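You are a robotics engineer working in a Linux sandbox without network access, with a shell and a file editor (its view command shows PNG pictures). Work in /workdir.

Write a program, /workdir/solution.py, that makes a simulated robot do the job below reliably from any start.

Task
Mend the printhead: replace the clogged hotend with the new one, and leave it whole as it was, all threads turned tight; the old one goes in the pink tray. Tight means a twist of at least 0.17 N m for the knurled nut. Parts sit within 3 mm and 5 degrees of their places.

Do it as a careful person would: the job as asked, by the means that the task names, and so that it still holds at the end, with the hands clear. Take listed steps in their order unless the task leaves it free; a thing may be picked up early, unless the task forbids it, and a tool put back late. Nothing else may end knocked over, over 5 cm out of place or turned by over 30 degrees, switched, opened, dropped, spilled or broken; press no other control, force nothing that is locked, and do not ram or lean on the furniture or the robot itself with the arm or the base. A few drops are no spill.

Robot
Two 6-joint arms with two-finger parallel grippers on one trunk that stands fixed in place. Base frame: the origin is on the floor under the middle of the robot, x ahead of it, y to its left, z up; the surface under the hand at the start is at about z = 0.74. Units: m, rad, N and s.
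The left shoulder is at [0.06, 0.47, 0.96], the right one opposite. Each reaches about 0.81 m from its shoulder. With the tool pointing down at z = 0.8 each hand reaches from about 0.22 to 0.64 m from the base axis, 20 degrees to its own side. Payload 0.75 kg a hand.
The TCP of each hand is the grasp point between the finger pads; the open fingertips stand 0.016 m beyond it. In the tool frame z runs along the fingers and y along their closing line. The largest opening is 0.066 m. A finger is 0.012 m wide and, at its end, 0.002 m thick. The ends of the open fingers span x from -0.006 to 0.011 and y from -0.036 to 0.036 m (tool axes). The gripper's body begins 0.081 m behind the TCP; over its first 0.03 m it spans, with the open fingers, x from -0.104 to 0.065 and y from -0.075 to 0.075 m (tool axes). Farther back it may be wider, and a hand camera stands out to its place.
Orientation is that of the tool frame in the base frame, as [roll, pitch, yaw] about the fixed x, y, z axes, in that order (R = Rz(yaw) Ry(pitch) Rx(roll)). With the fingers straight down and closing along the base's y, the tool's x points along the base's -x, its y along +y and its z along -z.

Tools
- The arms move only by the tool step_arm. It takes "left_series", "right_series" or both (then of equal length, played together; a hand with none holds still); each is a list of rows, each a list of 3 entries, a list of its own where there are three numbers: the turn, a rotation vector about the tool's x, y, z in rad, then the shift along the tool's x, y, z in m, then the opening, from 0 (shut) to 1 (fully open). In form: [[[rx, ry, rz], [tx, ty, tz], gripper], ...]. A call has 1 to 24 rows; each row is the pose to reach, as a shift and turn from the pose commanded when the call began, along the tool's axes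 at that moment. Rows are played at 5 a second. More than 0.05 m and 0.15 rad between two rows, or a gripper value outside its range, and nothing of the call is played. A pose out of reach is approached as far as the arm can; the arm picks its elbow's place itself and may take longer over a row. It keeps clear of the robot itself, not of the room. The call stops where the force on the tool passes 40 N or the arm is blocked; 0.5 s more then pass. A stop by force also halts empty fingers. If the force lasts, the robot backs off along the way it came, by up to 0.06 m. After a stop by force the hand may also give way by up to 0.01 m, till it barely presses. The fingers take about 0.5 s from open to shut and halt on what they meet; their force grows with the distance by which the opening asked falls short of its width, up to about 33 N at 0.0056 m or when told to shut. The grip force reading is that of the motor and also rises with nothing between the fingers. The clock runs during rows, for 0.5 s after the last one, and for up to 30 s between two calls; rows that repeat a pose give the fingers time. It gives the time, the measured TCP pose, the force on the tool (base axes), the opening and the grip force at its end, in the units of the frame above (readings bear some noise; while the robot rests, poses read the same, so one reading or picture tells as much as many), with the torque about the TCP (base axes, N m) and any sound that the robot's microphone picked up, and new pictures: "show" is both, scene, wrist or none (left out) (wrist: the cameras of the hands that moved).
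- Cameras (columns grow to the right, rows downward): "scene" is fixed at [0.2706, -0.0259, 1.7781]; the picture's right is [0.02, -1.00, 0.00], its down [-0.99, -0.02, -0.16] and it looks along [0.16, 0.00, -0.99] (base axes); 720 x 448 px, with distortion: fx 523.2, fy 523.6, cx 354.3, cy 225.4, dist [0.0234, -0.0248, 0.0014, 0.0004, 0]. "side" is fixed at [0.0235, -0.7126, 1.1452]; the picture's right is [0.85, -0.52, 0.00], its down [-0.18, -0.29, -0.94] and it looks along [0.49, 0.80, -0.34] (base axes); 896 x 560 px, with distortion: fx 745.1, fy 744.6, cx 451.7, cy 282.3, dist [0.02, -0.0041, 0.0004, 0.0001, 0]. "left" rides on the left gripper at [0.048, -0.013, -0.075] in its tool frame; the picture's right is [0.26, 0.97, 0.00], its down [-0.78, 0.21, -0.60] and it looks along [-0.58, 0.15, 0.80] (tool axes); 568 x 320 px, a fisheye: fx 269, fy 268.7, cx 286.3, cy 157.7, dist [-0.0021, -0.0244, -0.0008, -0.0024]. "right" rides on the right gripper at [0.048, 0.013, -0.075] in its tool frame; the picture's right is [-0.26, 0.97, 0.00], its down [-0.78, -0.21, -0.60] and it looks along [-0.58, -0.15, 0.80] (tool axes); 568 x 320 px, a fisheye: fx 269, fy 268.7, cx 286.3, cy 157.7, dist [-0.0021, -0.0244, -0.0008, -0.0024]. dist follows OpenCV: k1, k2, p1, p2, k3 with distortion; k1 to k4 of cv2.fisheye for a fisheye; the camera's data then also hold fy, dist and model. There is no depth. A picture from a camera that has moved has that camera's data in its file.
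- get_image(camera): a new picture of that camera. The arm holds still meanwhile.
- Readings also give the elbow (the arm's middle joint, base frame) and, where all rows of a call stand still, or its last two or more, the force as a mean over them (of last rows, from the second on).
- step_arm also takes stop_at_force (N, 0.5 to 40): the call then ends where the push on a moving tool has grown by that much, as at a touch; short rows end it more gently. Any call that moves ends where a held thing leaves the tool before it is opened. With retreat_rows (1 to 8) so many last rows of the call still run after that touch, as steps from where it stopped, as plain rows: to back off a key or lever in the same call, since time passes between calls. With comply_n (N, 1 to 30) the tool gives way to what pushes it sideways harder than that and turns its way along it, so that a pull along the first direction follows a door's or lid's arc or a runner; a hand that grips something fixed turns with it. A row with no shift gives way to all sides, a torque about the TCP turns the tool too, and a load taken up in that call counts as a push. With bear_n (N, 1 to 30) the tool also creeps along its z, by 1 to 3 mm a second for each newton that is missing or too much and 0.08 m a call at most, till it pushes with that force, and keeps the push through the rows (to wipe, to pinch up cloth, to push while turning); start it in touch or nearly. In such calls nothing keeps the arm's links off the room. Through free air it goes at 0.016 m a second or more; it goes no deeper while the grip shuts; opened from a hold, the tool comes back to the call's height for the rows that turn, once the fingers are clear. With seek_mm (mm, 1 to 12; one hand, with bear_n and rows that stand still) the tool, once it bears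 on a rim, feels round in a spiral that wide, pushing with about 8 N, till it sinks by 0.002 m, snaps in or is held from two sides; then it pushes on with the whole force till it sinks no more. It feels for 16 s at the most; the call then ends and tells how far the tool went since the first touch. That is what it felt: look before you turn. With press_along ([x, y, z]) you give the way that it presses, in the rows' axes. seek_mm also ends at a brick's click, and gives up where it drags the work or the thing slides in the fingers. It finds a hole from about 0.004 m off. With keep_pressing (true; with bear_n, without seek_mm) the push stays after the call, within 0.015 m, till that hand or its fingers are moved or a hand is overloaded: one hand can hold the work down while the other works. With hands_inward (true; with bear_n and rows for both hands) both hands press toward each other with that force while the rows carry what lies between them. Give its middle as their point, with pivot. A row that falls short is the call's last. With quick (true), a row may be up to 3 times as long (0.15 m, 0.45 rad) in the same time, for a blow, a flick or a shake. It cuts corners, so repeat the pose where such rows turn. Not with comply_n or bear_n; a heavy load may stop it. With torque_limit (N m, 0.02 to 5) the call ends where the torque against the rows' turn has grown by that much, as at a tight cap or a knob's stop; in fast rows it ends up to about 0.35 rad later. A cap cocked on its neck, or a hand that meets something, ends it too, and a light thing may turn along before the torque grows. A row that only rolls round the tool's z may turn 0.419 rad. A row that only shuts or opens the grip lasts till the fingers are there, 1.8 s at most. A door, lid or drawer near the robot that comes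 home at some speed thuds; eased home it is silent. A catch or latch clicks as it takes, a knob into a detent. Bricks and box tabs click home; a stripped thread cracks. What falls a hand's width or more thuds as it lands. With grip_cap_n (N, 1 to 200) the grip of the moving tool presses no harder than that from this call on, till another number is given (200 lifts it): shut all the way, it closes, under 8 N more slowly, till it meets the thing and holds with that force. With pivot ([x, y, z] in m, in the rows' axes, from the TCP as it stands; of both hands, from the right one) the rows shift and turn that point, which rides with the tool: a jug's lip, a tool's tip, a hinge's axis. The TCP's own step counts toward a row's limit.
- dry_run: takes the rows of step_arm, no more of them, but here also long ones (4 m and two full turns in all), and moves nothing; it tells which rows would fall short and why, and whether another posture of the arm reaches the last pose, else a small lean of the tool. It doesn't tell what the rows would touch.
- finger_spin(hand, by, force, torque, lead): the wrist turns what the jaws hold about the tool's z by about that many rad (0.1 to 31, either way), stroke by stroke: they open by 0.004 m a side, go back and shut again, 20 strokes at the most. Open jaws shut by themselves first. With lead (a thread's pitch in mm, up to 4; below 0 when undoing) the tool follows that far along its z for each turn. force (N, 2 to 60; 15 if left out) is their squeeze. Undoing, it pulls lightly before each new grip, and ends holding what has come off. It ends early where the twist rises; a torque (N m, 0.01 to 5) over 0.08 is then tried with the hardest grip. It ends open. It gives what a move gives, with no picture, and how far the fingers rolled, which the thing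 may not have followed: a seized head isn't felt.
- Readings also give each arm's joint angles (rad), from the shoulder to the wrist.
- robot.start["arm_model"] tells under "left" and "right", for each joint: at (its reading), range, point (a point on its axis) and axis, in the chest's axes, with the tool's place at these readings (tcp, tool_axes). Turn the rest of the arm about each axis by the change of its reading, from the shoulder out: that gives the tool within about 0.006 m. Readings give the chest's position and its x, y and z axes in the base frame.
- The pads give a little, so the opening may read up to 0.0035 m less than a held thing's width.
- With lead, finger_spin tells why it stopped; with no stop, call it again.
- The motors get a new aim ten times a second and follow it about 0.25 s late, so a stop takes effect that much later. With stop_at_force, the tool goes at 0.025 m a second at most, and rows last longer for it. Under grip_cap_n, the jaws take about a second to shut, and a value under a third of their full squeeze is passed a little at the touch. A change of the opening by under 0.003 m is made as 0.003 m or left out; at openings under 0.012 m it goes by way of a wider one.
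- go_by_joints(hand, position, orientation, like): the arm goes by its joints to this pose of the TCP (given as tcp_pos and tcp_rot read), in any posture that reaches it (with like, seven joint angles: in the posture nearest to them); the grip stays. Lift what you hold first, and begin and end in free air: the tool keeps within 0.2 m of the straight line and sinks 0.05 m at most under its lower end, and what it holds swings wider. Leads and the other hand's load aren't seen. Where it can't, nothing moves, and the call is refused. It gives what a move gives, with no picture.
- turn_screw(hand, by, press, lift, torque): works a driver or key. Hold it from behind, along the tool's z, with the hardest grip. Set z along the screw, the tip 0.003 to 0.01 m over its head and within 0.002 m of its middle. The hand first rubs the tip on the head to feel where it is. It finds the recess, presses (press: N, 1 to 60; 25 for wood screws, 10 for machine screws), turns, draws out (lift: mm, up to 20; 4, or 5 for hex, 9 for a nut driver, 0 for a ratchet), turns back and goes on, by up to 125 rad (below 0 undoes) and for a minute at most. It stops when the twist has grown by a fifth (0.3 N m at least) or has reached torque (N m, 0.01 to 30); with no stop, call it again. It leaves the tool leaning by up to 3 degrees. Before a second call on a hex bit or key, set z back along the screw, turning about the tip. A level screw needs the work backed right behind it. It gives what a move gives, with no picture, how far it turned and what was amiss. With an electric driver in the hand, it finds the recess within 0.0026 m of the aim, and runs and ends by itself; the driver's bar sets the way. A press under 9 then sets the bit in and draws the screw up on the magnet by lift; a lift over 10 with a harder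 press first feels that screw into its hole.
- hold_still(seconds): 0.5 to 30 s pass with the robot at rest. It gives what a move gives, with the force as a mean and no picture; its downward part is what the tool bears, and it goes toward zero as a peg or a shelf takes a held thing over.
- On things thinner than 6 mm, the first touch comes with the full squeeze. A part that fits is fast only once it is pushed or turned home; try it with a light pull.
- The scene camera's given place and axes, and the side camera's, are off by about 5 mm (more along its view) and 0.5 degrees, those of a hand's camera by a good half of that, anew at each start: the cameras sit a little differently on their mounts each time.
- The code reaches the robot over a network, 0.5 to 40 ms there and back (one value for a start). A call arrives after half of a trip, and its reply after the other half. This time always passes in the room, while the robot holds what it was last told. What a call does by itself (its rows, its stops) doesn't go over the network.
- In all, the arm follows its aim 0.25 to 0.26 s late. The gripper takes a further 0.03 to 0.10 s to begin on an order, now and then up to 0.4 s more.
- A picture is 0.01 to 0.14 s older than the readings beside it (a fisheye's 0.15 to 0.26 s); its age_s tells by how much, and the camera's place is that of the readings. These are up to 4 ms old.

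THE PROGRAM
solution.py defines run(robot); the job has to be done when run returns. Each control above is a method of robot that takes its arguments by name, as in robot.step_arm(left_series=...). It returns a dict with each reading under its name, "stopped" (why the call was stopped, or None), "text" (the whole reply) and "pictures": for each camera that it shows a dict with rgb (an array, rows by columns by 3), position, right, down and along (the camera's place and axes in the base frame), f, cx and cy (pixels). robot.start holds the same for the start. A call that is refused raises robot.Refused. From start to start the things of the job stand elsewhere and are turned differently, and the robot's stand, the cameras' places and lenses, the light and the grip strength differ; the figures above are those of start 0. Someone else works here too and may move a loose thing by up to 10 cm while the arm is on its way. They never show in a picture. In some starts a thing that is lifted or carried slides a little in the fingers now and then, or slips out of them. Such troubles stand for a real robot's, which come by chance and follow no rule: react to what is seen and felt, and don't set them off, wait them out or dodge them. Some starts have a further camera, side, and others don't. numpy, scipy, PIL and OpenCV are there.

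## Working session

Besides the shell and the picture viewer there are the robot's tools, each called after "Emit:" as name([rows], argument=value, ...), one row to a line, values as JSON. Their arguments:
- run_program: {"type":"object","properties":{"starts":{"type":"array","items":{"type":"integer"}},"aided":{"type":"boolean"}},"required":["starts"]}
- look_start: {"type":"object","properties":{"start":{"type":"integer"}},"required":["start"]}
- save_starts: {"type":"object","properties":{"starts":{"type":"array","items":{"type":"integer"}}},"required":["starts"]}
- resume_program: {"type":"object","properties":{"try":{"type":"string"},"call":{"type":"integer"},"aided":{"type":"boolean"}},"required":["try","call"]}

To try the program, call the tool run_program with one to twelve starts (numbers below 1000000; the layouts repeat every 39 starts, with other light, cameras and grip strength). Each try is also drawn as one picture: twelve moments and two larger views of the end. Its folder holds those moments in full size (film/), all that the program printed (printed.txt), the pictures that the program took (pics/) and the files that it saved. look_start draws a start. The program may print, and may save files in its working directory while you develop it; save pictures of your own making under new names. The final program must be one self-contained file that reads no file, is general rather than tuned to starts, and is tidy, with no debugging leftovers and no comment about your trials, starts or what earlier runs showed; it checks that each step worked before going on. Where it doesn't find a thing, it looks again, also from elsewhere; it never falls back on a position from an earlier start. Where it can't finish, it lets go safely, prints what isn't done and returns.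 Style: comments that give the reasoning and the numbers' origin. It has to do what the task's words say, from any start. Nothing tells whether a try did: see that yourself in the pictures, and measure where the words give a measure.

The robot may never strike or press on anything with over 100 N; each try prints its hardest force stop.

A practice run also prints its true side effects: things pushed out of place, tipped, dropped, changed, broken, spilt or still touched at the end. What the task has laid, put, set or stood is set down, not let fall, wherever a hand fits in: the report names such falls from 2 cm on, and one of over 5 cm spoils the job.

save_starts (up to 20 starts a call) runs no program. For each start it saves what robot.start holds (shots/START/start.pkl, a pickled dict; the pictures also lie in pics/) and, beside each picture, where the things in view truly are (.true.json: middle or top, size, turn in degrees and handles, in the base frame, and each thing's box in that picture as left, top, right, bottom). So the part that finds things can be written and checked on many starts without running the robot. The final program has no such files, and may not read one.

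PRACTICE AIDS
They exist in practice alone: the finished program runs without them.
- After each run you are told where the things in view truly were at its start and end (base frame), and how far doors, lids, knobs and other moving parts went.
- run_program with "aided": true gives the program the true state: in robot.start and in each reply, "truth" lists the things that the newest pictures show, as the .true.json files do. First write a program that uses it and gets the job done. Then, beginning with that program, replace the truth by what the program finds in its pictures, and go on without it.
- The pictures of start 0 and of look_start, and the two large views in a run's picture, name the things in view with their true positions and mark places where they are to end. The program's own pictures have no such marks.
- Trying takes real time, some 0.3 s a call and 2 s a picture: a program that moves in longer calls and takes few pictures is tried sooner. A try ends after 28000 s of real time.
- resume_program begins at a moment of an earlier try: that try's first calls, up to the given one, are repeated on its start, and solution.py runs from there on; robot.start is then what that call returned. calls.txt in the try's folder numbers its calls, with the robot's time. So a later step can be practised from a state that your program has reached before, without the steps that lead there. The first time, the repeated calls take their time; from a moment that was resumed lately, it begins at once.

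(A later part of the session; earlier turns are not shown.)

```bash
cd /workdir; ls; ls dev runs; wc -l dev/*.py; cat dev/geom.py
```

```text
crop.py
dev
pics
runs
shots
solution.py
start0
v
dev:
an1.py
an2.py
an3.py
arm.py
base.py
e1.py
e2.py
e3.py
e4.py
e5.py
e6.py
geom.py
kin.py
model0.py
plot.py
rec.py
show.py
t1.py
track.py
util.py
xp.py

runs:
003_start0
004_start8
005_start8
006_start8
007_start8
008_start8
   13 dev/an1.py
   20 dev/an2.py
   10 dev/an3.py
  130 dev/arm.py
   41 dev/base.py
   12 dev/e1.py
   18 dev/e2.py
   25 dev/e3.py
   20 dev/e4.py
   12 dev/e5.py
   16 dev/e6.py
  191 dev/geom.py
   23 dev/kin.py
   15 dev/model0.py
   16 dev/plot.py
   18 dev/rec.py
   12 dev/show.py
   15 dev/t1.py
   95 dev/track.py
   60 dev/util.py
   43 dev/xp.py
  805 total
import numpy as np
import cv2
from scipy.spatial.transform import Rotation as Rot
from scipy.spatial import ConvexHull

inv = np.linalg.inv
norm = np.linalg.norm
rad, deg = np.radians, np.degrees


def pose(p=(0, 0, 0), rv=(0, 0, 0)):
    """4x4 pose from a place and a rotation vector."""
    T = np.eye(4)
    T[:3, :3] = Rot.from_rotvec(rv).as_matrix()
    T[:3, 3] = p
    return T


def flat(x, y, z=0., yaw=0.):
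    return pose((x, y, z), (0, 0, yaw))


def twist(T):
    """Shift and rotation vector of a pose as six numbers."""
    return np.r_[T[:3, 3], Rot.from_matrix(T[:3, :3]).as_rotvec()]


def untwist(x):
    return pose(x[:3], x[3:])


def apply(T, X):
    return np.asarray(X, float) @ T[:3, :3].T + T[:3, 3]


def unit(v):
    return v / np.maximum(norm(v, axis=-1, keepdims=True), 1e-12)


class Picture:
    """A camera picture with its lens, and its read pose in the base frame (mm)."""

    def __init__(self, d):
        self.rgb = np.asarray(d['rgb'])
        self.h, self.w = self.rgb.shape[:2]
        self.f = np.array([d['f'], d.get('fy', d['f'])])
        self.c = np.array([d['cx'], d['cy']])
        self.k = np.r_[d.get('dist', ()), np.zeros(5)][:5]
        self.fisheye = d.get('model') == 'fisheye'
        self.read = pose(np.array(d['position']) * 1000)
        self.read[:3, :3] = Rot.from_matrix(np.array([d['right'], d['down'], d['along']]).T).as_matrix()
        self.smooth = cv2.GaussianBlur(self.rgb.astype(np.float32), (0, 0), 0.7)

    def project(self, X):
        k = self.k
        if self.fisheye:
            r = np.maximum(np.hypot(X[..., 0], X[..., 1]), 1e-9)
            a = np.minimum(np.arctan2(r, X[..., 2]), 1.5)
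            s = a * a
            xy = X[..., :2] * (a * (1 + s * (k[0] + s * (k[1] + s * (k[2] + s * k[3])))) / r)[..., None]
        else:
            z = np.maximum(X[..., 2], 1e-6)
            x, y = np.clip(X[..., 0] / z, -1.3, 1.3), np.clip(X[..., 1] / z, -1.3, 1.3)
            s = x * x + y * y
            g = 1 + s * (k[0] + s * (k[1] + s * k[4]))
            xy = np.stack([x * g + 2 * k[2] * x * y + k[3] * (s + 2 * x * x),
                           y * g + 2 * k[3] * x * y + k[2] * (s + 2 * y * y)], -1)
        return xy * self.f + self.c

    def rays(self, px):
        """Unit rays (camera axes) through pixels."""
        px = np.asarray(px, float)
        xy = (px - self.c) / self.f
        k = self.k
        if self.fisheye:
            r = np.maximum(norm(xy, axis=-1), 1e-9)
            a = r.copy()
            for _ in range(8):
                s = np.minimum(a, 1.35) ** 2
                a = r / (1 + s * (k[0] + s * (k[1] + s * (k[2] + s * k[3]))))
            return np.concatenate([xy * (np.sin(a) / r)[..., None], np.cos(a)[..., None]], -1)
        X = np.concatenate([xy, np.ones(xy.shape[:-1] + (1,))], -1)
        for _ in range(5):
            X[..., :2] += (px - self.project(X)) / self.f
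        return unit(X)

    def inside(self, px, margin=3):
        ok = (px[..., 0] > margin) & (px[..., 0] < self.w - 1 - margin)
        ok &= (px[..., 1] > margin) & (px[..., 1] < self.h - 1 - margin)
        # The fisheye's picture circle darkens from about 1 rad off its axis.
        return ok & (norm((px - self.c) / self.f, axis=-1) < 1.0) if self.fisheye else ok

    def colours(self, px):
        """Colours at an (n, m, 2) array of pixels."""
        px = px.astype(np.float32)
        return cv2.remap(self.smooth, px[..., 0], px[..., 1], cv2.INTER_LINEAR, borderMode=cv2.BORDER_REPLICATE)


class Solid:
    """A convex prism: a polygon (counter-clockwise) drawn out from z0 to z1, then placed."""

    def __init__(self, polygon, z0, z1, colour, place=None, top=None, edges=True):
        low = np.c_[polygon, np.full(len(polygon), z0)]
        high = np.c_[polygon if top is None else top, np.full(len(low), z1)]
        if place is not None:
            low, high = apply(place, low), apply(place, high)
        low1, high1 = np.roll(low, -1, 0), np.roll(high, -1, 0)
        side = unit(np.cross(low1 - low, high - low))
        up = np.tile((np.eye(4) if place is None else place)[:3, 2], (len(low), 1))
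        self.normals = np.vstack([side, up[:1], -up[:1]])
        self.offsets = np.sum(self.normals * np.vstack([low, high[:1], low[:1]]), 1)
        self.colour = colour
        self.corners = np.vstack([low, high])
        # An edge: its ends and the normals of the two faces that meet in it.
        self.edges = np.stack([np.vstack([low, high, low]), np.vstack([low1, high1, high]),
                               np.vstack([side, side, side]), np.vstack([-up, up, np.roll(side, 1, 0)])], 1)
        if not edges:
            self.edges = self.edges[:0]


def rect(x0, x1, y0, y1, r=0.):
    if not r:
        return np.array([(x0, y0), (x1, y0), (x1, y1), (x0, y1)], float)
    centres = [(x1 - r, y1 - r), (x0 + r, y1 - r), (x0 + r, y0 + r), (x1 - r, y0 + r)]
    return np.array([(x + r * np.cos(a), y + r * np.sin(a))
                     for i, (x, y) in enumerate(centres) for a in rad(90 * i + np.array([0, 30, 60, 90]))])


def ring(x, y, r, n=12):
    a = (np.arange(n) + .5) * 2 * np.pi / n
    return np.c_[x + r * np.cos(a), y + r * np.sin(a)] if n > 16 else np.c_[
        x + r * (1 + 3.3 / n ** 2) * np.cos(a), y + r * (1 + 3.3 / n ** 2) * np.sin(a)]


def box(x0, x1, y0, y1, z0, z1, colour, r=0., **more):
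    return Solid(rect(x0, x1, y0, y1, r), z0, z1, colour, **more)


def rod(x, y, r, z0, z1, colour, n=12, **more):
    return Solid(ring(x, y, r, n), z0, z1, colour, **more)


class Shape:
    """A rigid thing made of solids, with points strewn along its edges."""

    def __init__(self, solids, spacing=1.5, counts=None):
        self.solids = solids
        self.normals = np.vstack([s.normals for s in solids]).astype(np.float32)
        self.offsets = np.concatenate([s.offsets for s in solids]).astype(np.float32)
        self.first = np.cumsum([0] + [len(s.offsets) for s in solids])[:-1]
        self.colours = np.array([s.colour for s in solids], float)
        self.corners = np.vstack([s.corners for s in solids])
        self.centre = (self.corners.max(0) + self.corners.min(0)) / 2
        self.radius = norm(self.corners - self.centre, axis=1).max()
        edges = np.vstack([s.edges for s in solids])
        length = norm(edges[:, 1] - edges[:, 0], axis=1)
        self.counts = np.round(length / spacing + .2).astype(int) if counts is None else counts
        share = np.concatenate([(np.arange(n) + .5) / max(n, 1) for n in self.counts] + [[]])
        self.owner = np.repeat(np.repeat(np.arange(len(solids)), [len(s.edges) for s in solids]), self.counts)
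        edges = np.repeat(edges, self.counts, 0)
        self.points = edges[:, 0] + share[:, None] * (edges[:, 1] - edges[:, 0])
        self.tangents = unit(edges[:, 1] - edges[:, 0])
        self.faces = edges[:, 2:]

    def cast(self, T, rays):
        """Distance along each camera ray to the shape at pose T (camera axes), and the solid hit."""
        origin = inv(T)[:3, 3]
        rays = rays @ T[:3, :3]
        dist, which = np.full(len(rays), np.inf), np.zeros(len(rays), int)
        to = self.centre - origin
        near = np.flatnonzero(to @ to - (rays @ to) ** 2 < self.radius ** 2)
        gap = (self.offsets - self.normals @ origin).astype(np.float32)[:, None]
        for i in range(0, len(near), 1000):
            k = near[i:i + 1000]
            slope = self.normals @ rays[k].T.astype(np.float32) + np.float32(1e-12)
            t = gap / slope
            enter = np.maximum.reduceat(np.where(slope < 0, t, np.float32(-1e9)), self.first)
            leave = np.minimum.reduceat(np.where(slope > 0, t, np.float32(1e9)), self.first)
            enter[(enter > leave) | (enter < 0)] = np.inf
            dist[k], which[k] = enter.min(0), enter.argmin(0)
        return dist, which


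def cast(scene, rays):
    """First hit of camera rays in a scene, a list of (shape, pose): distance, colour, scene index."""
    dist, colour, index = np.full(len(rays), np.inf), np.full((len(rays), 3), np.nan), np.full(len(rays), -1)
    for i, (shape, T) in enumerate(scene):
        d, which = shape.cast(T, rays)
        closer = d < dist
        dist[closer], colour[closer], index[closer] = d[closer], shape.colours[which[closer]], i
    return dist, colour, index
```

```bash
cd /workdir; cat dev/track.py dev/arm.py
```

```text
class Edges:
    """The edge points of one thing of a scene that the picture should show, and how they look."""

    def __init__(self, pic, scene, index, most=900):
        shape, T = scene[index]
        self.pic, self.shape = pic, shape
        X = apply(T, shape.points)
        front = np.einsum('nfk,nk->nf', shape.faces @ T[:3, :3].T, X) < 0
        px = pic.project(X)
        # Only outlines count: one face seen, the other turned away; or the rim of a thin marking.
        k = np.flatnonzero((front[:, 0] != front[:, 1]) | (front.all(1) & (np.sum(shape.faces[:, 0] * shape.faces[:, 1], 1) < .5)))
        k = k[pic.inside(px[k]) & (X[k, 2] > 5)]
        if len(k) > 3 * most:
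            k = k[np.linspace(0, len(k) - 1, 3 * most).astype(int)]
        k = k[cast(scene, unit(X[k]))[0] > norm(X[k], axis=1) - .8]
        along = unit(pic.project(X[k] + .2 * shape.tangents[k] @ T[:3, :3].T) - px[k])
        across = np.c_[-along[:, 1], along[:, 0]]
        _, a, ia = cast(scene, pic.rays(px[k] - 1.5 * across))
        _, b, ib = cast(scene, pic.rays(px[k] + 1.5 * across))
        own = shape.colours[shape.owner[k]]
        ok = (norm(np.nan_to_num(b - a), axis=1) > 28) & ((ia == index) & (a == own).all(1) | (ib == index) & (b == own).all(1))
        self.k, self.across, self.before, self.after = k[ok], across[ok], a[ok], b[ok]
        self.X = shape.points[self.k]

    def search(self, T, reach):
        """Look across each edge for its step in colour; gives the pixels found and their weights."""
        px = self.pic.project(apply(T, self.X))
        if not len(px):
            return px, np.zeros(0)
        steps = np.arange(-reach - 2.5, reach + 2.6, .5)
        along = np.c_[self.across[:, 1], -self.across[:, 0]]
        line = px[:, None] + steps[None, :, None] * self.across[:, None]
        seen = np.sqrt(sum(self.pic.colours(line + s * along[:, None]) for s in (-1, 0, 1)) / 3 + 10)
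        want = np.sqrt(self.after + 10) - np.sqrt(self.before + 10)
        step = seen[:, 4:] - seen[:, :-4]
        score = np.einsum('nsc,nc->ns', step, unit(want))
        # Both sides have to be of about the right hue, however bright the light on them is.
        hue = unit(seen)
        wrong = (norm(hue[:, :-8] - unit(np.sqrt(self.before + 10))[:, None], axis=2)
                 + norm(hue[:, 8:] - unit(np.sqrt(self.after + 10))[:, None], axis=2))
        mid = score[:, 2:-2]
        peak = (mid >= score[:, 1:-3]) & (mid > score[:, 3:-1])
        offset = steps[4:-4]
        merit = (np.minimum(mid, .5 * norm(want, axis=1)[:, None]) * peak * np.exp(-(wrong / .17) ** 2 / 2)
                 * np.exp(-(offset / (.8 * reach + 1)) ** 2 / 2))
        best = merit.argmax(1)
        rows = np.arange(len(best))
        a, b, c = (score[rows, best + i] for i in (1, 2, 3))
        shift = offset[best] + .5 * np.clip((a - c) / (2 * np.minimum(a + c - 2 * b, -1e-6)), -.5, .5)
        weight = np.clip((merit[rows, best] - .2) / .6, 0, 1)
        return px + shift[:, None] * self.across, weight


def align(pic, scene, index, sigma, prior=None, reaches=(12, 8, 5, 3, 2), about=None):
    """Move one thing of a scene until its edges lie on the picture's.

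    sigma is how far (mm, rad, in the axes of the thing's frame `about`) the prior pose may be off.
    Gives the pose in the camera's axes, the share of edge points that were found there, their
    number, and the pose's covariance.
    """
    scene = list(scene)
    shape, T = scene[index]
    A = np.eye(4) if about is None else about
    prior = T if prior is None else prior
    trust = np.diag(1 / np.asarray(sigma, float) ** 2) if np.ndim(sigma) == 1 else inv(sigma)
    info, edges = trust, None
    for n, reach in enumerate(reaches):
        if edges is None or moved > 1.5:
            scene[index] = (shape, T)
            edges, drawn = Edges(pic, scene, index), T
        if len(edges.X) < 8:
            return Fit(prior, 0., 0, inv(trust))
        found, weight = edges.search(T, reach)
        local = apply(inv(A), edges.X)
        for scale in (reach * .6, reach * .35, max(reach * .2, .6)):
            F = T @ A
            X = apply(F, local)
            px = pic.project(X)
            slope = np.stack([np.sum((pic.project(X + .05 * F[:3, i]) - px) * edges.across, 1) for i in range(3)], 1) / .05
            J = np.hstack([slope, np.cross(local, slope)])
            miss = np.sum((found - px) * edges.across, 1)
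            # Neighbouring points share their errors, so each counts as if it were off by 1.5 px.
            w = weight / (1 + (miss / scale) ** 2) ** 2 / max(1.5, scale) ** 2
            info = J.T @ (J * w[:, None]) + trust
            T = F @ untwist(np.linalg.solve(info, J.T @ (w * miss) + trust @ twist(inv(F) @ prior @ A))) @ inv(A)
        moved = np.percentile(norm(pic.project(apply(T, edges.X)) - pic.project(apply(drawn, edges.X)), axis=1), 90)
    good = (weight > .2) & (np.abs(miss) < 1.2)
    return Fit(T, good.mean(), int(good.sum()), inv(info))


class Fit:
    def __init__(self, T, share, count, cov):
        self.T, self.share, self.count, self.cov = T, share, count, cov


JOINTS = [0, 1, 3, 4, 5, 6]     # the third reading is a joint that this arm doesn't have
WIDEST = 66.                    # largest opening
TIP = 16.                       # fingertips beyond the TCP


def upright(yaw):
    """Tool pointing down; at yaw 0 the fingers close along y and the camera is on the -x side."""
    return flat(0, 0, 0, yaw) @ np.diag([-1., 1., -1., 1.])


class Arm:
    """One arm in the terms of its own readings (base frame, mm)."""

    def __init__(self, robot, side):
        self.robot, self.side = robot, side
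        start = robot.start
        model = start['arm_model'][side]
        axes, chest = np.array(start['chest axes']), np.array(start['chest position'])
        self.at = np.array(model['at'])[JOINTS]
        self.limits = np.array(model['range'])[JOINTS]
        self.points = (np.array(model['point'])[JOINTS] @ axes + chest) * 1000
        self.axes = unit(np.array(model['axis'])[JOINTS] @ axes)
        self.home = pose((np.array(model['tcp']) @ axes + chest) * 1000)
        self.home[:3, :3] = Rot.from_matrix((np.array(model['tool_axes']) @ axes).T).as_matrix()
        self.wrist = apply(inv(self.home), self.points[4])
        self.note(start)
        self.command = self.read.copy()
        self.grip = min(self.opening / WIDEST, 1.)
        # Friction holds each joint short of its command by `play`, whichever way it comes, and
        # the arm's weight by `sag`. First guesses (degrees); both are learnt from every free move.
        self.play = rad([.16, .8, .6, .25, .5, .3])
        self.sag = rad([0., -.6, .2, 0., -.3, 0.])

    def note(self, reply):
        side = self.side
        self.reply = reply
        self.read = pose(np.array(reply[side + '_tcp_pos']) * 1000)
        self.read[:3, :3] = Rot.from_euler('xyz', reply[side + '_tcp_rot']).as_matrix()
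        self.q = self.solve(self.read, np.array(reply[side + '_joint angles'])[JOINTS])
        self.opening = reply[side + '_opening'] * 1000
        self.force = np.array(reply[side + '_ft_force'])

    def forward(self, q):
        """Tool pose at these joint angles, and its Jacobian."""
        T, axes, points = np.eye(4), [], []
        for axis, point, R in zip(self.axes, self.points, Rot.from_rotvec(self.axes * (q - self.at)[:, None]).as_matrix()):
            axes.append(T[:3, :3] @ axis)
            points.append(apply(T, point))
            E = np.eye(4)
            E[:3, :3], E[:3, 3] = R, point - R @ point
            T = T @ E
        T = T @ self.home
        return T, np.hstack([np.cross(axes, T[:3, 3] - points), np.array(axes) * 200]).T

    def solve(self, T, q):
        """Joint angles near q for a tool pose."""
        q = np.array(q, float)
        for _ in range(25):
            F, J = self.forward(q)
            miss = np.r_[T[:3, 3] - F[:3, 3], 200 * Rot.from_matrix(T[:3, :3] @ F[:3, :3].T).as_rotvec()]
            if norm(miss) < .02:
                break
            q += np.clip(np.linalg.solve(J.T @ J + 4 * np.eye(6), J.T @ miss), -.3, .3)
        return q

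    def stretch(self, T):
        """Distance from the shoulder to the wrist at a tool pose; the straight arm spans 606."""
        return norm(apply(T, self.wrist) - self.points[1])

    def roll_to(self, T):
        """The turn about the tool's z that leads to T within the last joint's range, and that joint's angle then."""
        D = self.read[:3, :3].T @ T[:3, :3]
        roll = np.arctan2(D[1, 0] - D[0, 1], D[0, 0] + D[1, 1])
        q = self.solve(T @ flat(0, 0, 0, -roll), self.q)
        sense = np.sign(self.axes[5] @ self.home[:3, 2])
        end = (q[5] + sense * roll + np.pi) % (2 * np.pi) - np.pi
        return (end - q[5]) * sense, end

    def line(self, A, B, step, roll=None):
        """Poses from A to B, no more than `step` and 0.12 rad apart."""
        D = inv(A) @ B
        if roll is None:
            roll = np.arctan2(D[1, 0] - D[0, 1], D[0, 0] + D[1, 1])
        swing = twist(D @ flat(0, 0, 0, -roll))[3:]
        n = int(np.ceil(max(norm(D[:3, 3]) / step, (abs(roll) + norm(swing)) / .12, 1)))
        return [A @ pose(D[:3, 3] * s, swing * s) @ flat(0, 0, 0, roll * s) for s in np.arange(1, n + 1) / n]

    def send(self, poses, grip=None, **options):
        """Play commanded poses; gives the last reply."""
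        if grip is not None:
            self.grip = float(np.clip(grip / WIDEST, 0, 1))
        while poses:
            now, poses = poses[:24], poses[24:]
            steps = [twist(inv(self.command) @ T) for T in now]
            rows = [[x[3:].tolist(), (x[:3] / 1000).tolist(), self.grip] for x in steps]
            self.note(self.robot.step_arm(**{self.side + '_series': rows}, **options))
            self.command = now[-1]
            if self.reply['stopped']:
                self.command = self.read.copy()
                break
        return self.reply

    def follow(self, poses, grip=None, rest=1, free=True, **options):
        """Bring the readings along these poses: each joint is commanded ahead by its play and sag."""
        q, ahead = self.q, self.solve(self.command, self.q) - self.q
        path = [q]
        for T in poses:
            path.append(self.solve(T, path[-1]))
        commands, way = [], np.zeros(6)
        for T, q in zip(poses, path[1:]):
            moving = np.abs(q - path[0]) > rad(.04)
            if not commands:
                turning = path[0].copy()
            moving = np.abs(q - turning) > rad(.04)
            way = np.where(moving, np.sign(q - turning), way)
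            turning = np.where(moving, q, turning)
            ahead = np.where(way != 0, self.sag + way * self.play, np.clip(ahead, self.sag - .8 * self.play, self.sag + .8 * self.play))
            commands.append(self.forward(q + ahead)[0] @ inv(self.forward(q)[0]) @ T)
        self.send(commands + commands[-1:] * rest, grip, **options)
        if free and not self.reply['stopped']:
            slid = (way != 0) & (np.sign(self.q - path[0]) == way) & (np.abs(self.q - path[0]) > rad(.12))
            miss = np.clip(np.where(slid, path[-1] - self.q, 0), -rad(1), rad(1))
            self.sag += .4 * miss
            self.play = np.clip(self.play + .2 * miss * way, rad(.05), rad(2))
        return self.reply

    def move(self, T, step=30., **more):
        return self.follow(self.line(self.read, T, step, self.roll_to(T)[0]), **more)
```

```bash
cd /workdir; cat dev/rec.py dev/model0.py dev/xp.py dev/e6.py dev/e3.py dev/util.py dev/show.py
```

```text
import pickle, time, traceback
class Rec:
    def __init__(s,robot):
        s.r=robot;s.start=robot.start;s.Refused=robot.Refused;s.log=[('start','',{},robot.start)];s.tag='';s.n=0
    def __getattr__(s,name):
        def f(**k):
            d=getattr(s.r,name)(**k);s.n+=1;s.log.append((name,s.tag,k,d))
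            ex=[l for l in d['text'].split('\n') if not l.startswith(('left_','right_','t:','chest','left joints','right joints','taken'))]
            if ex:print('   [%d %s]'%(s.n,name),' | '.join(ex))
            return d
        return f
    def save(s):pickle.dump(s.log,open('log.pkl','wb'))
np.set_printoptions(precision=1,suppress=True,linewidth=200)
def truth(d,name):
    for t in d['truth']:
        if t['name']==name:return t
BOARD=(135,150,160);GREEN=(50,105,70);DARK=(65,65,72);WHITE=(195,197,188);BLACK=(35,35,38);YELLOW=(175,140,35);STEEL=(150,150,155);WOOD=(195,170,120);RED=(150,35,35);BRASS=(170,130,50);BLUE=(30,80,170)
P0=dict(gz=4,bw=61,b0=-62,b1=25,bz=20,br=5,sx=54,sy=-55,sr=2.5,mw=20,m0=37,m1=77,mz=35,mh=15.5,mr=1.7,
 sl=12,sp=8,sw=1.3,cz=58,cl=55,dz=48,fw=15,fs=12,fr=1.8,hr=5.5)
def head(p):
    globals().update(p)
    s=[box(-75,75,-75,85,0,gz,GREEN),box(-bw,bw,b0,b1,gz,bz,DARK,br)]
    s+=[rod(i*sx,sy,sr,bz,bz+.5,STEEL) for i in (-1,1)]
    s+=[box(-mw,mw,m0,m1,gz,mz-4,BLACK),box(-mw,mw,m0,m1,mz-4,mz,(125,125,130),1.5)]
    s+=[rod(i*mh,(m0+m1)/2+j*mh,mr,mz,mz+.2,BLACK,8) for i in (-1,1) for j in (-1,1)]
    s+=[box(-61,61,-21,21,cz,76,WHITE),box(-61,-cl,-21,21,29,cz,WHITE),box(cl,61,-21,21,29,cz,WHITE)]
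    s+=[box(i*sp-sw,i*sp+sw,-sl,sl,76,76.1,BLACK) for i in range(-4,5)]
    s+=[box(-35,35,-60,-26,44,dz,YELLOW),box(-fw,fw,-43-fw,-43+fw,dz,60,(55,55,58),1),rod(0,-43,hr,60,60.2,STEEL,16)]
    s+=[rod(i*fs,-43+j*fs,fr,60,60.3,STEEL,8) for i in (-1,1) for j in (-1,1)]
    return s
GROUND=Shape([box(-370,370,-150,150,-9,0,BOARD),box(-900,900,-200,900,-40,-9,WOOD,edges=False)],6)

P0.update(gz=6.8,bw=63.2,b0=-57.3,b1=27.8,bz=26.9,br=2.5,sx=54.6,sy=-50.3,sr=2.8,mw=20.8,m0=35.2,m1=76.3,mz=31.1,mh=15.7,mr=1.9,sl=12.9,sp=7.55,sw=1.07,dz=49.3,fw=15,fs=11.5,fr=2.07,hr=5.24)
ALL=head(P0);BASE=ALL[:10];COVER=ALL[10:22];DUCT=ALL[22:]
class X(Arm):
    def init(s,H):
        s.H=H;s.Re=np.eye(3);s.pe=np.zeros(3);s.M=pose([48.2,-13 if s.side=='left' else 13,-74.4]);s.M[:3,:3]=(inv(s.read)@Picture(s.robot.start['pictures'][s.side]).read)[:3,:3];s.static=Shape(ALL)
    def here(s):
        T=s.read.copy();T[:3,:3]=s.Re@T[:3,:3];T[:3,3]+=s.pe;return inv(s.H)@T
    def toread(s,T):
        T=s.H@T;T[:3,:3]=s.Re.T@T[:3,:3];T[:3,3]-=s.pe;return T
    def look(s,tag='',fit=True):
        s.robot.tag=tag;d=s.robot.get_image(camera=s.side);s.robot.tag='';pic=Picture(d['pictures'][s.side]);T=inv(s.here()@s.M)
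        if fit:
            f=align(pic,[(s.static,T),(GROUND,T)],0,[4]*3+[.04]*3,about=s.here())
            if f.count>150:
                true=s.H@inv(f.T)@inv(s.M);s.Re=true[:3,:3]@s.read[:3,:3].T;s.pe=true[:3,3]-s.read[:3,3]
            print('look',tag,'%.2f'%f.share,f.count,'pe',s.pe,'Re',deg(Rot.from_matrix(s.Re).as_rotvec()),'at',s.here()[:3,3])
        d['here']=s.here();d['M']=s.M;d['opening']=s.opening
    def go(s,p,yaw,n=1,tilt=0,**k):
        T=pose(p)@upright(rad(yaw+90))@pose(rv=(0,rad(tilt),0))
        for i in range(n):
            s.move(s.toread(T),**k);x=twist(inv(T)@s.here());print('go',s.robot.n,p,yaw,'miss',s.here()[:3,3]-T[:3,3],deg(x[3:]),'F',s.force,'open %.1f'%s.opening,s.reply['stopped'] or '')
    def grab(s,w):
        s.send([s.command]*2,w);print('grip',s.opening,s.reply[s.side+'_gripper_force'])
def setup(robot,H=None):
    robot=Rec(robot)
    if H is None:
        t=truth(robot.start,'print head kit board');H=flat(t['centre'][0]*1e3,t['centre'][1]*1e3,749,rad(t['yaw']))
    L=X(robot,'left');R=X(robot,'right');L.init(H);R.init(H);return robot,L,R
def lean(p,az,tilt,roll):
    "tip at p, tool coming from azimuth az (deg, head frame), tilt from vertical; roll 0: camera underneath"
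    return pose(p)@flat(0,0,0,rad(az))@pose(rv=(0,rad(tilt),0))@np.diag([1.,-1,-1,1])@flat(0,0,0,rad(roll))@pose((0,0,-16))
def goT(s,T,n=1,**k):
    for i in range(n):
        s.move(s.toread(T),**k);x=twist(inv(T)@s.here());print('go',s.side,s.robot.n,T[:3,3],'miss',s.here()[:3,3]-T[:3,3],deg(x[3:]),'F',s.force,'open %.1f'%s.opening,s.reply['stopped'] or '')
KJ=np.array([200,200,200,45,45,12.])
def push(s,F,at=(0,0,16),n=5,C0=None):
    "command offset for a force F (base axes) at a point of the tool"
    T,J=s.forward(s.q);r=T[:3,:3]@np.array(at,float)/1e3;tau=J.T@np.r_[np.array(F)/1e3,np.cross(r,F)/200]
    dq=tau/KJ;dq=dq+s.sag+s.play*np.clip(dq/rad(.5),-1,1)
    C=s.forward(s.q+dq)[0]@inv(T)@s.read
    s.send(s.line(s.command,C,5)+[C]);tau2=s.forward(s.q)[1].T@np.r_[s.force/1e3,np.array(s.reply[s.side+'_wrist_torque'])/200]
    print('push',s.robot.n,F,'dq',deg(s.solve(s.command,s.q)-s.q),'tau',tau2,'want',tau,'F',s.force,s.reply[s.side+'_wrist_torque'],'tip',apply(s.here(),at))
def run(robot):
    robot,L,R=setup(robot)
    try:
        L.go([-200,0,200],90)
        goT(R,lean([70,-50,90],-30,45,-90),2,grip=0);R.look('r');print('cam',(R.here()@R.M)[:3,3],deg(R.q))
        goT(R,lean([49,-38,45],-30,45,-90),2);R.look('r');goT(R,lean([49,-38,33],-30,45,-90),2);R.look('r')
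        goT(R,lean([49,-38,25],-30,45,-90),1,step=3,free=False);R.look('r')
        for f in (5,10,15,20,20):
            push(R,[0,0,-f]);R.look('press')
        L.go([-20,0,130],90,2,tilt=-25);L.look('all');L.go([0,0,100],90,1,tilt=-25);L.look('all')
        L.go([0,0,77],90,2,step=10,tilt=-25);L.look('all');L.go([0,0,77],90,1,tilt=-25);L.look('all')
        L.grab(0);L.look('held cover');L.static=Shape(BASE+DUCT);L.look('s',False) ;robot.get_image(camera='side')
        for f in (5,10,14,18,22,26,30):
            push(L,[0,0,f],(0,0,8));L.look('pull');R.note(L.reply);print('   R',R.force,apply(R.here(),[0,0,16]))
            if L.here()[2,3]>84 or L.reply['stopped']:break
    finally: robot.save()
def run(robot):
    robot,L,R=setup(robot)
    try:
        R.move(pose([300,-300,1000])@upright(0))
        L.go([-280,0,130],0,2)
        for w in (66,50,35,20,0):
            L.grab(w);L.look('finger',False)
        L.go([0,0,130],0,2,grip=66);L.look('all')
        L.go([0,0,110],90,2);L.look('all');L.go([0,0,110],90,1);L.look('all')
        L.go([0,0,77],90,2,step=10);L.look('all');L.go([0,0,77],90,1);L.look('all')
        L.grab(0);L.look('held cover');L.static=Shape(BASE+DUCT)
        for z in (82,87,92,100,115,140):
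            L.go([0,0,z],90,1,step=5,free=False);L.look('held cover')
        L.go([-170,70,140],90,1);L.look('held cover');L.go([-170,70,47],90,2,step=10,free=False);L.look('held cover');L.grab(66);L.go([-170,70,110],90,1);L.look('parked cover')
        for p,yaw in (([0,0,110],90),([0,20,100],0),([0,-10,110],0),([0,0,100],-45),([0,0,100],-90),([0,-10,100],-170)):
            L.go(p,yaw,2);L.look('no cover')
        L.go([0,-43,100],90,2);L.look('no cover');L.go([0,-43,62],90,2,step=10,grip=50);L.look('no cover');L.go([0,-43,60],90,1);L.look('no cover')
        L.grab(0);L.look('held duct');L.static=Shape(BASE)
        for z in (65,70,80,100):
            L.go([0,-43,z],90,1,step=5,free=False);L.look('held duct')
        L.go([0,-115,100],90,1);L.look('held duct');L.go([0,-115,15],90,2,step=10,free=False);L.look('held duct');L.grab(55);L.go([0,-115,90],90,1);L.look('parked duct')
        for p,yaw in (([0,-10,100],90),([0,0,90],0),([0,-30,90],0),([0,0,90],-45),([0,-10,90],-90),([0,-10,90],-170)):
            L.go(p,yaw,2,grip=66);L.look('no duct')
        print(deg(L.play),deg(L.sag))
    finally: robot.save()
import sys,pickle,json,glob,time
sys.path.insert(0,'/workdir/dev')
for f in ('geom','track'):exec(open('/workdir/dev/%s.py'%f).read())
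np.set_printoptions(precision=2,suppress=True,linewidth=200)
def loadlog(r):return pickle.load(open(glob.glob('/workdir/runs/%03d_*/log.pkl'%r)[0],'rb'))
def tcp(d,side='left'):
    T=pose(np.array(d[side+'_tcp_pos'])*1e3);T[:3,:3]=Rot.from_euler('xyz',d[side+'_tcp_rot']).as_matrix();return T
def truehead(s):
    for t in json.load(open('/workdir/shots/%d/pics/000_scene.true.json'%s))['things']:
        if t['name']=='print head kit board':return flat(t['centre'][0]*1e3,t['centre'][1]*1e3,749,rad(t['yaw']))
def draw(pic,scene,s=2,which=None,crop=None,all=False):
    im=cv2.resize(pic.rgb[:,:,::-1],None,fx=s,fy=s,interpolation=cv2.INTER_CUBIC)
    for i in (range(len(scene)) if which is None else which):
        if not len(scene[i][0].points):continue
        if all:
            X=apply(scene[i][1],scene[i][0].points);k=cast(scene,unit(X))[0]>norm(X,axis=1)-.5;px=pic.project(X[k]);w=np.ones(len(px));f=px
        else:
            e=Edges(pic,scene,i);px=pic.project(apply(scene[i][1],e.X));f,w=e.search(scene[i][1],2)
        for p,q,ww in zip(px,f,w):
            cv2.circle(im,tuple(np.round(((p+.5)*s-.5)*8).astype(int)),7,(0,255,0) if ww>.2 and norm(p-q)<1.2 else (255,0,255),-1,cv2.LINE_AA,3)
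    if crop:im=im[int(crop[1]*s):int(crop[3]*s),int(crop[0]*s):int(crop[2]*s)]
    return im
def sheet(l,n,out='/workdir/v/a.png'):
    l=list(l)+[np.zeros_like(l[0])]*(-len(l)%n)
    cv2.imwrite(out,np.vstack([np.hstack(l[i:i+n]) for i in range(0,len(l),n)]))
from scipy.optimize import least_squares
def bundle(build,P,free,views,reaches=(6,4,3,2),verbose=True,psig=3.):
    """build(P)->{name:solids}; views: list of dict(pic, poses={key:T}, items=[(name,key,offset or None)], extra=[(shape,T or key)])"""
    P=dict(P);P00=dict(P)
    for reach in reaches:
        sh={k:Shape(v,getattr(build,'spacing',{}).get(k,1.5)) for k,v in build(P).items()};dX={k:[] for k in sh}
        for f in free:
            Q=dict(P);Q[f]+=.05;b=build(Q)
            for k in sh:dX[k].append((Shape(b[k],counts=sh[k].counts).points-sh[k].points)/.05)
        dX={k:np.array(v).reshape(len(free),len(sh[k].points),3) for k,v in dX.items()}
        Hs=np.eye(len(free))/psig**2;g=np.array([P00[f]-P[f] for f in free])/psig**2;back=[];res=[]
        for v in views:
            pic=v['pic'];keys=list(v['poses']);nk=6*len(keys)
            scene=[(sh[n],v['poses'][k]) for n,k in v['items']]+[(s,v['poses'][T] if isinstance(T,str) else T) for s,T in v.get('extra',[])]
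            Js=[];ms=[];ws=[]
            for i,(n,k) in enumerate(v['items']):
                T=scene[i][1];e=Edges(pic,scene,i,3000)
                if not len(e.X):continue
                found,w=e.search(T,reach);X=apply(T,e.X);px=pic.project(X)
                sl=np.stack([np.sum((pic.project(X+.05*T[:3,j])-px)*e.across,1) for j in range(3)],1)/.05
                Jp=np.zeros((len(X),nk));o=6*keys.index(k);Jp[:,o:o+6]=np.hstack([sl,np.cross(e.X,sl)])
                Js.append(np.hstack([Jp,np.einsum('fnk,nk->nf',dX[n][:,e.k],sl)]));m=np.sum((found-px)*e.across,1);ms.append(m)
                ws.append(w/(1+(m/(reach*.45))**2)**2);res.append(m[w>.2])
            J=np.vstack(Js);m=np.concatenate(ms);w=np.concatenate(ws)
            A=J.T@(J*w[:,None]);b=J.T@(w*m);A[:nk,:nk]+=np.diag(np.tile([1/25]*3+[1/.05**2]*3,len(keys)))
            Ai=inv(A[:nk,:nk]);Hs+=A[nk:,nk:]-A[nk:,:nk]@Ai@A[:nk,nk:];g+=b[nk:]-A[nk:,:nk]@Ai@b[:nk];back.append((Ai,A[:nk,nk:],b[:nk],keys))
        dp=np.linalg.solve(Hs,g) if free else np.zeros(0)
        for f,x in zip(free,dp):P[f]+=x
        for v,(Ai,B,b,keys) in zip(views,back):
            x=Ai@(b-B@dp)
            for i,k in enumerate(keys):v['poses'][k]=v['poses'][k]@untwist(x[6*i:6*i+6])
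        res=np.concatenate(res)
        if verbose:print('reach',reach,'n',len(res),'med',np.median(np.abs(res)))
    if verbose and free:print(', '.join('%s=%.2f(%.2f)'%(f,P[f],s) for f,s in zip(free,np.sqrt(np.diag(inv(Hs))))))
    return P
exec(open('/workdir/dev/util.py').read())
r=int(sys.argv[1]);log=loadlog(r);sel=eval(sys.argv[2]);s=float(sys.argv[3]) if len(sys.argv)>3 else .7;n=int(sys.argv[4]) if len(sys.argv)>4 else 4
crop=eval(sys.argv[5]) if len(sys.argv)>5 else None
ims=[]
for i,(nm,tag,k,d) in enumerate(log):
    if i in sel:
        for c,p in d.get('pictures',{}).items():
            if c in('left','right'):
                im=p['rgb'][:,:,::-1]
                if crop:im=im[crop[1]:crop[3],crop[0]:crop[2]]
                im=cv2.resize(im,None,fx=s,fy=s,interpolation=cv2.INTER_AREA if s<1 else cv2.INTER_CUBIC);cv2.putText(im,'%d %s'%(i,tag),(2,12),0,.45,(0,255,255),1);ims.append(im)
sheet(ims,n)
```

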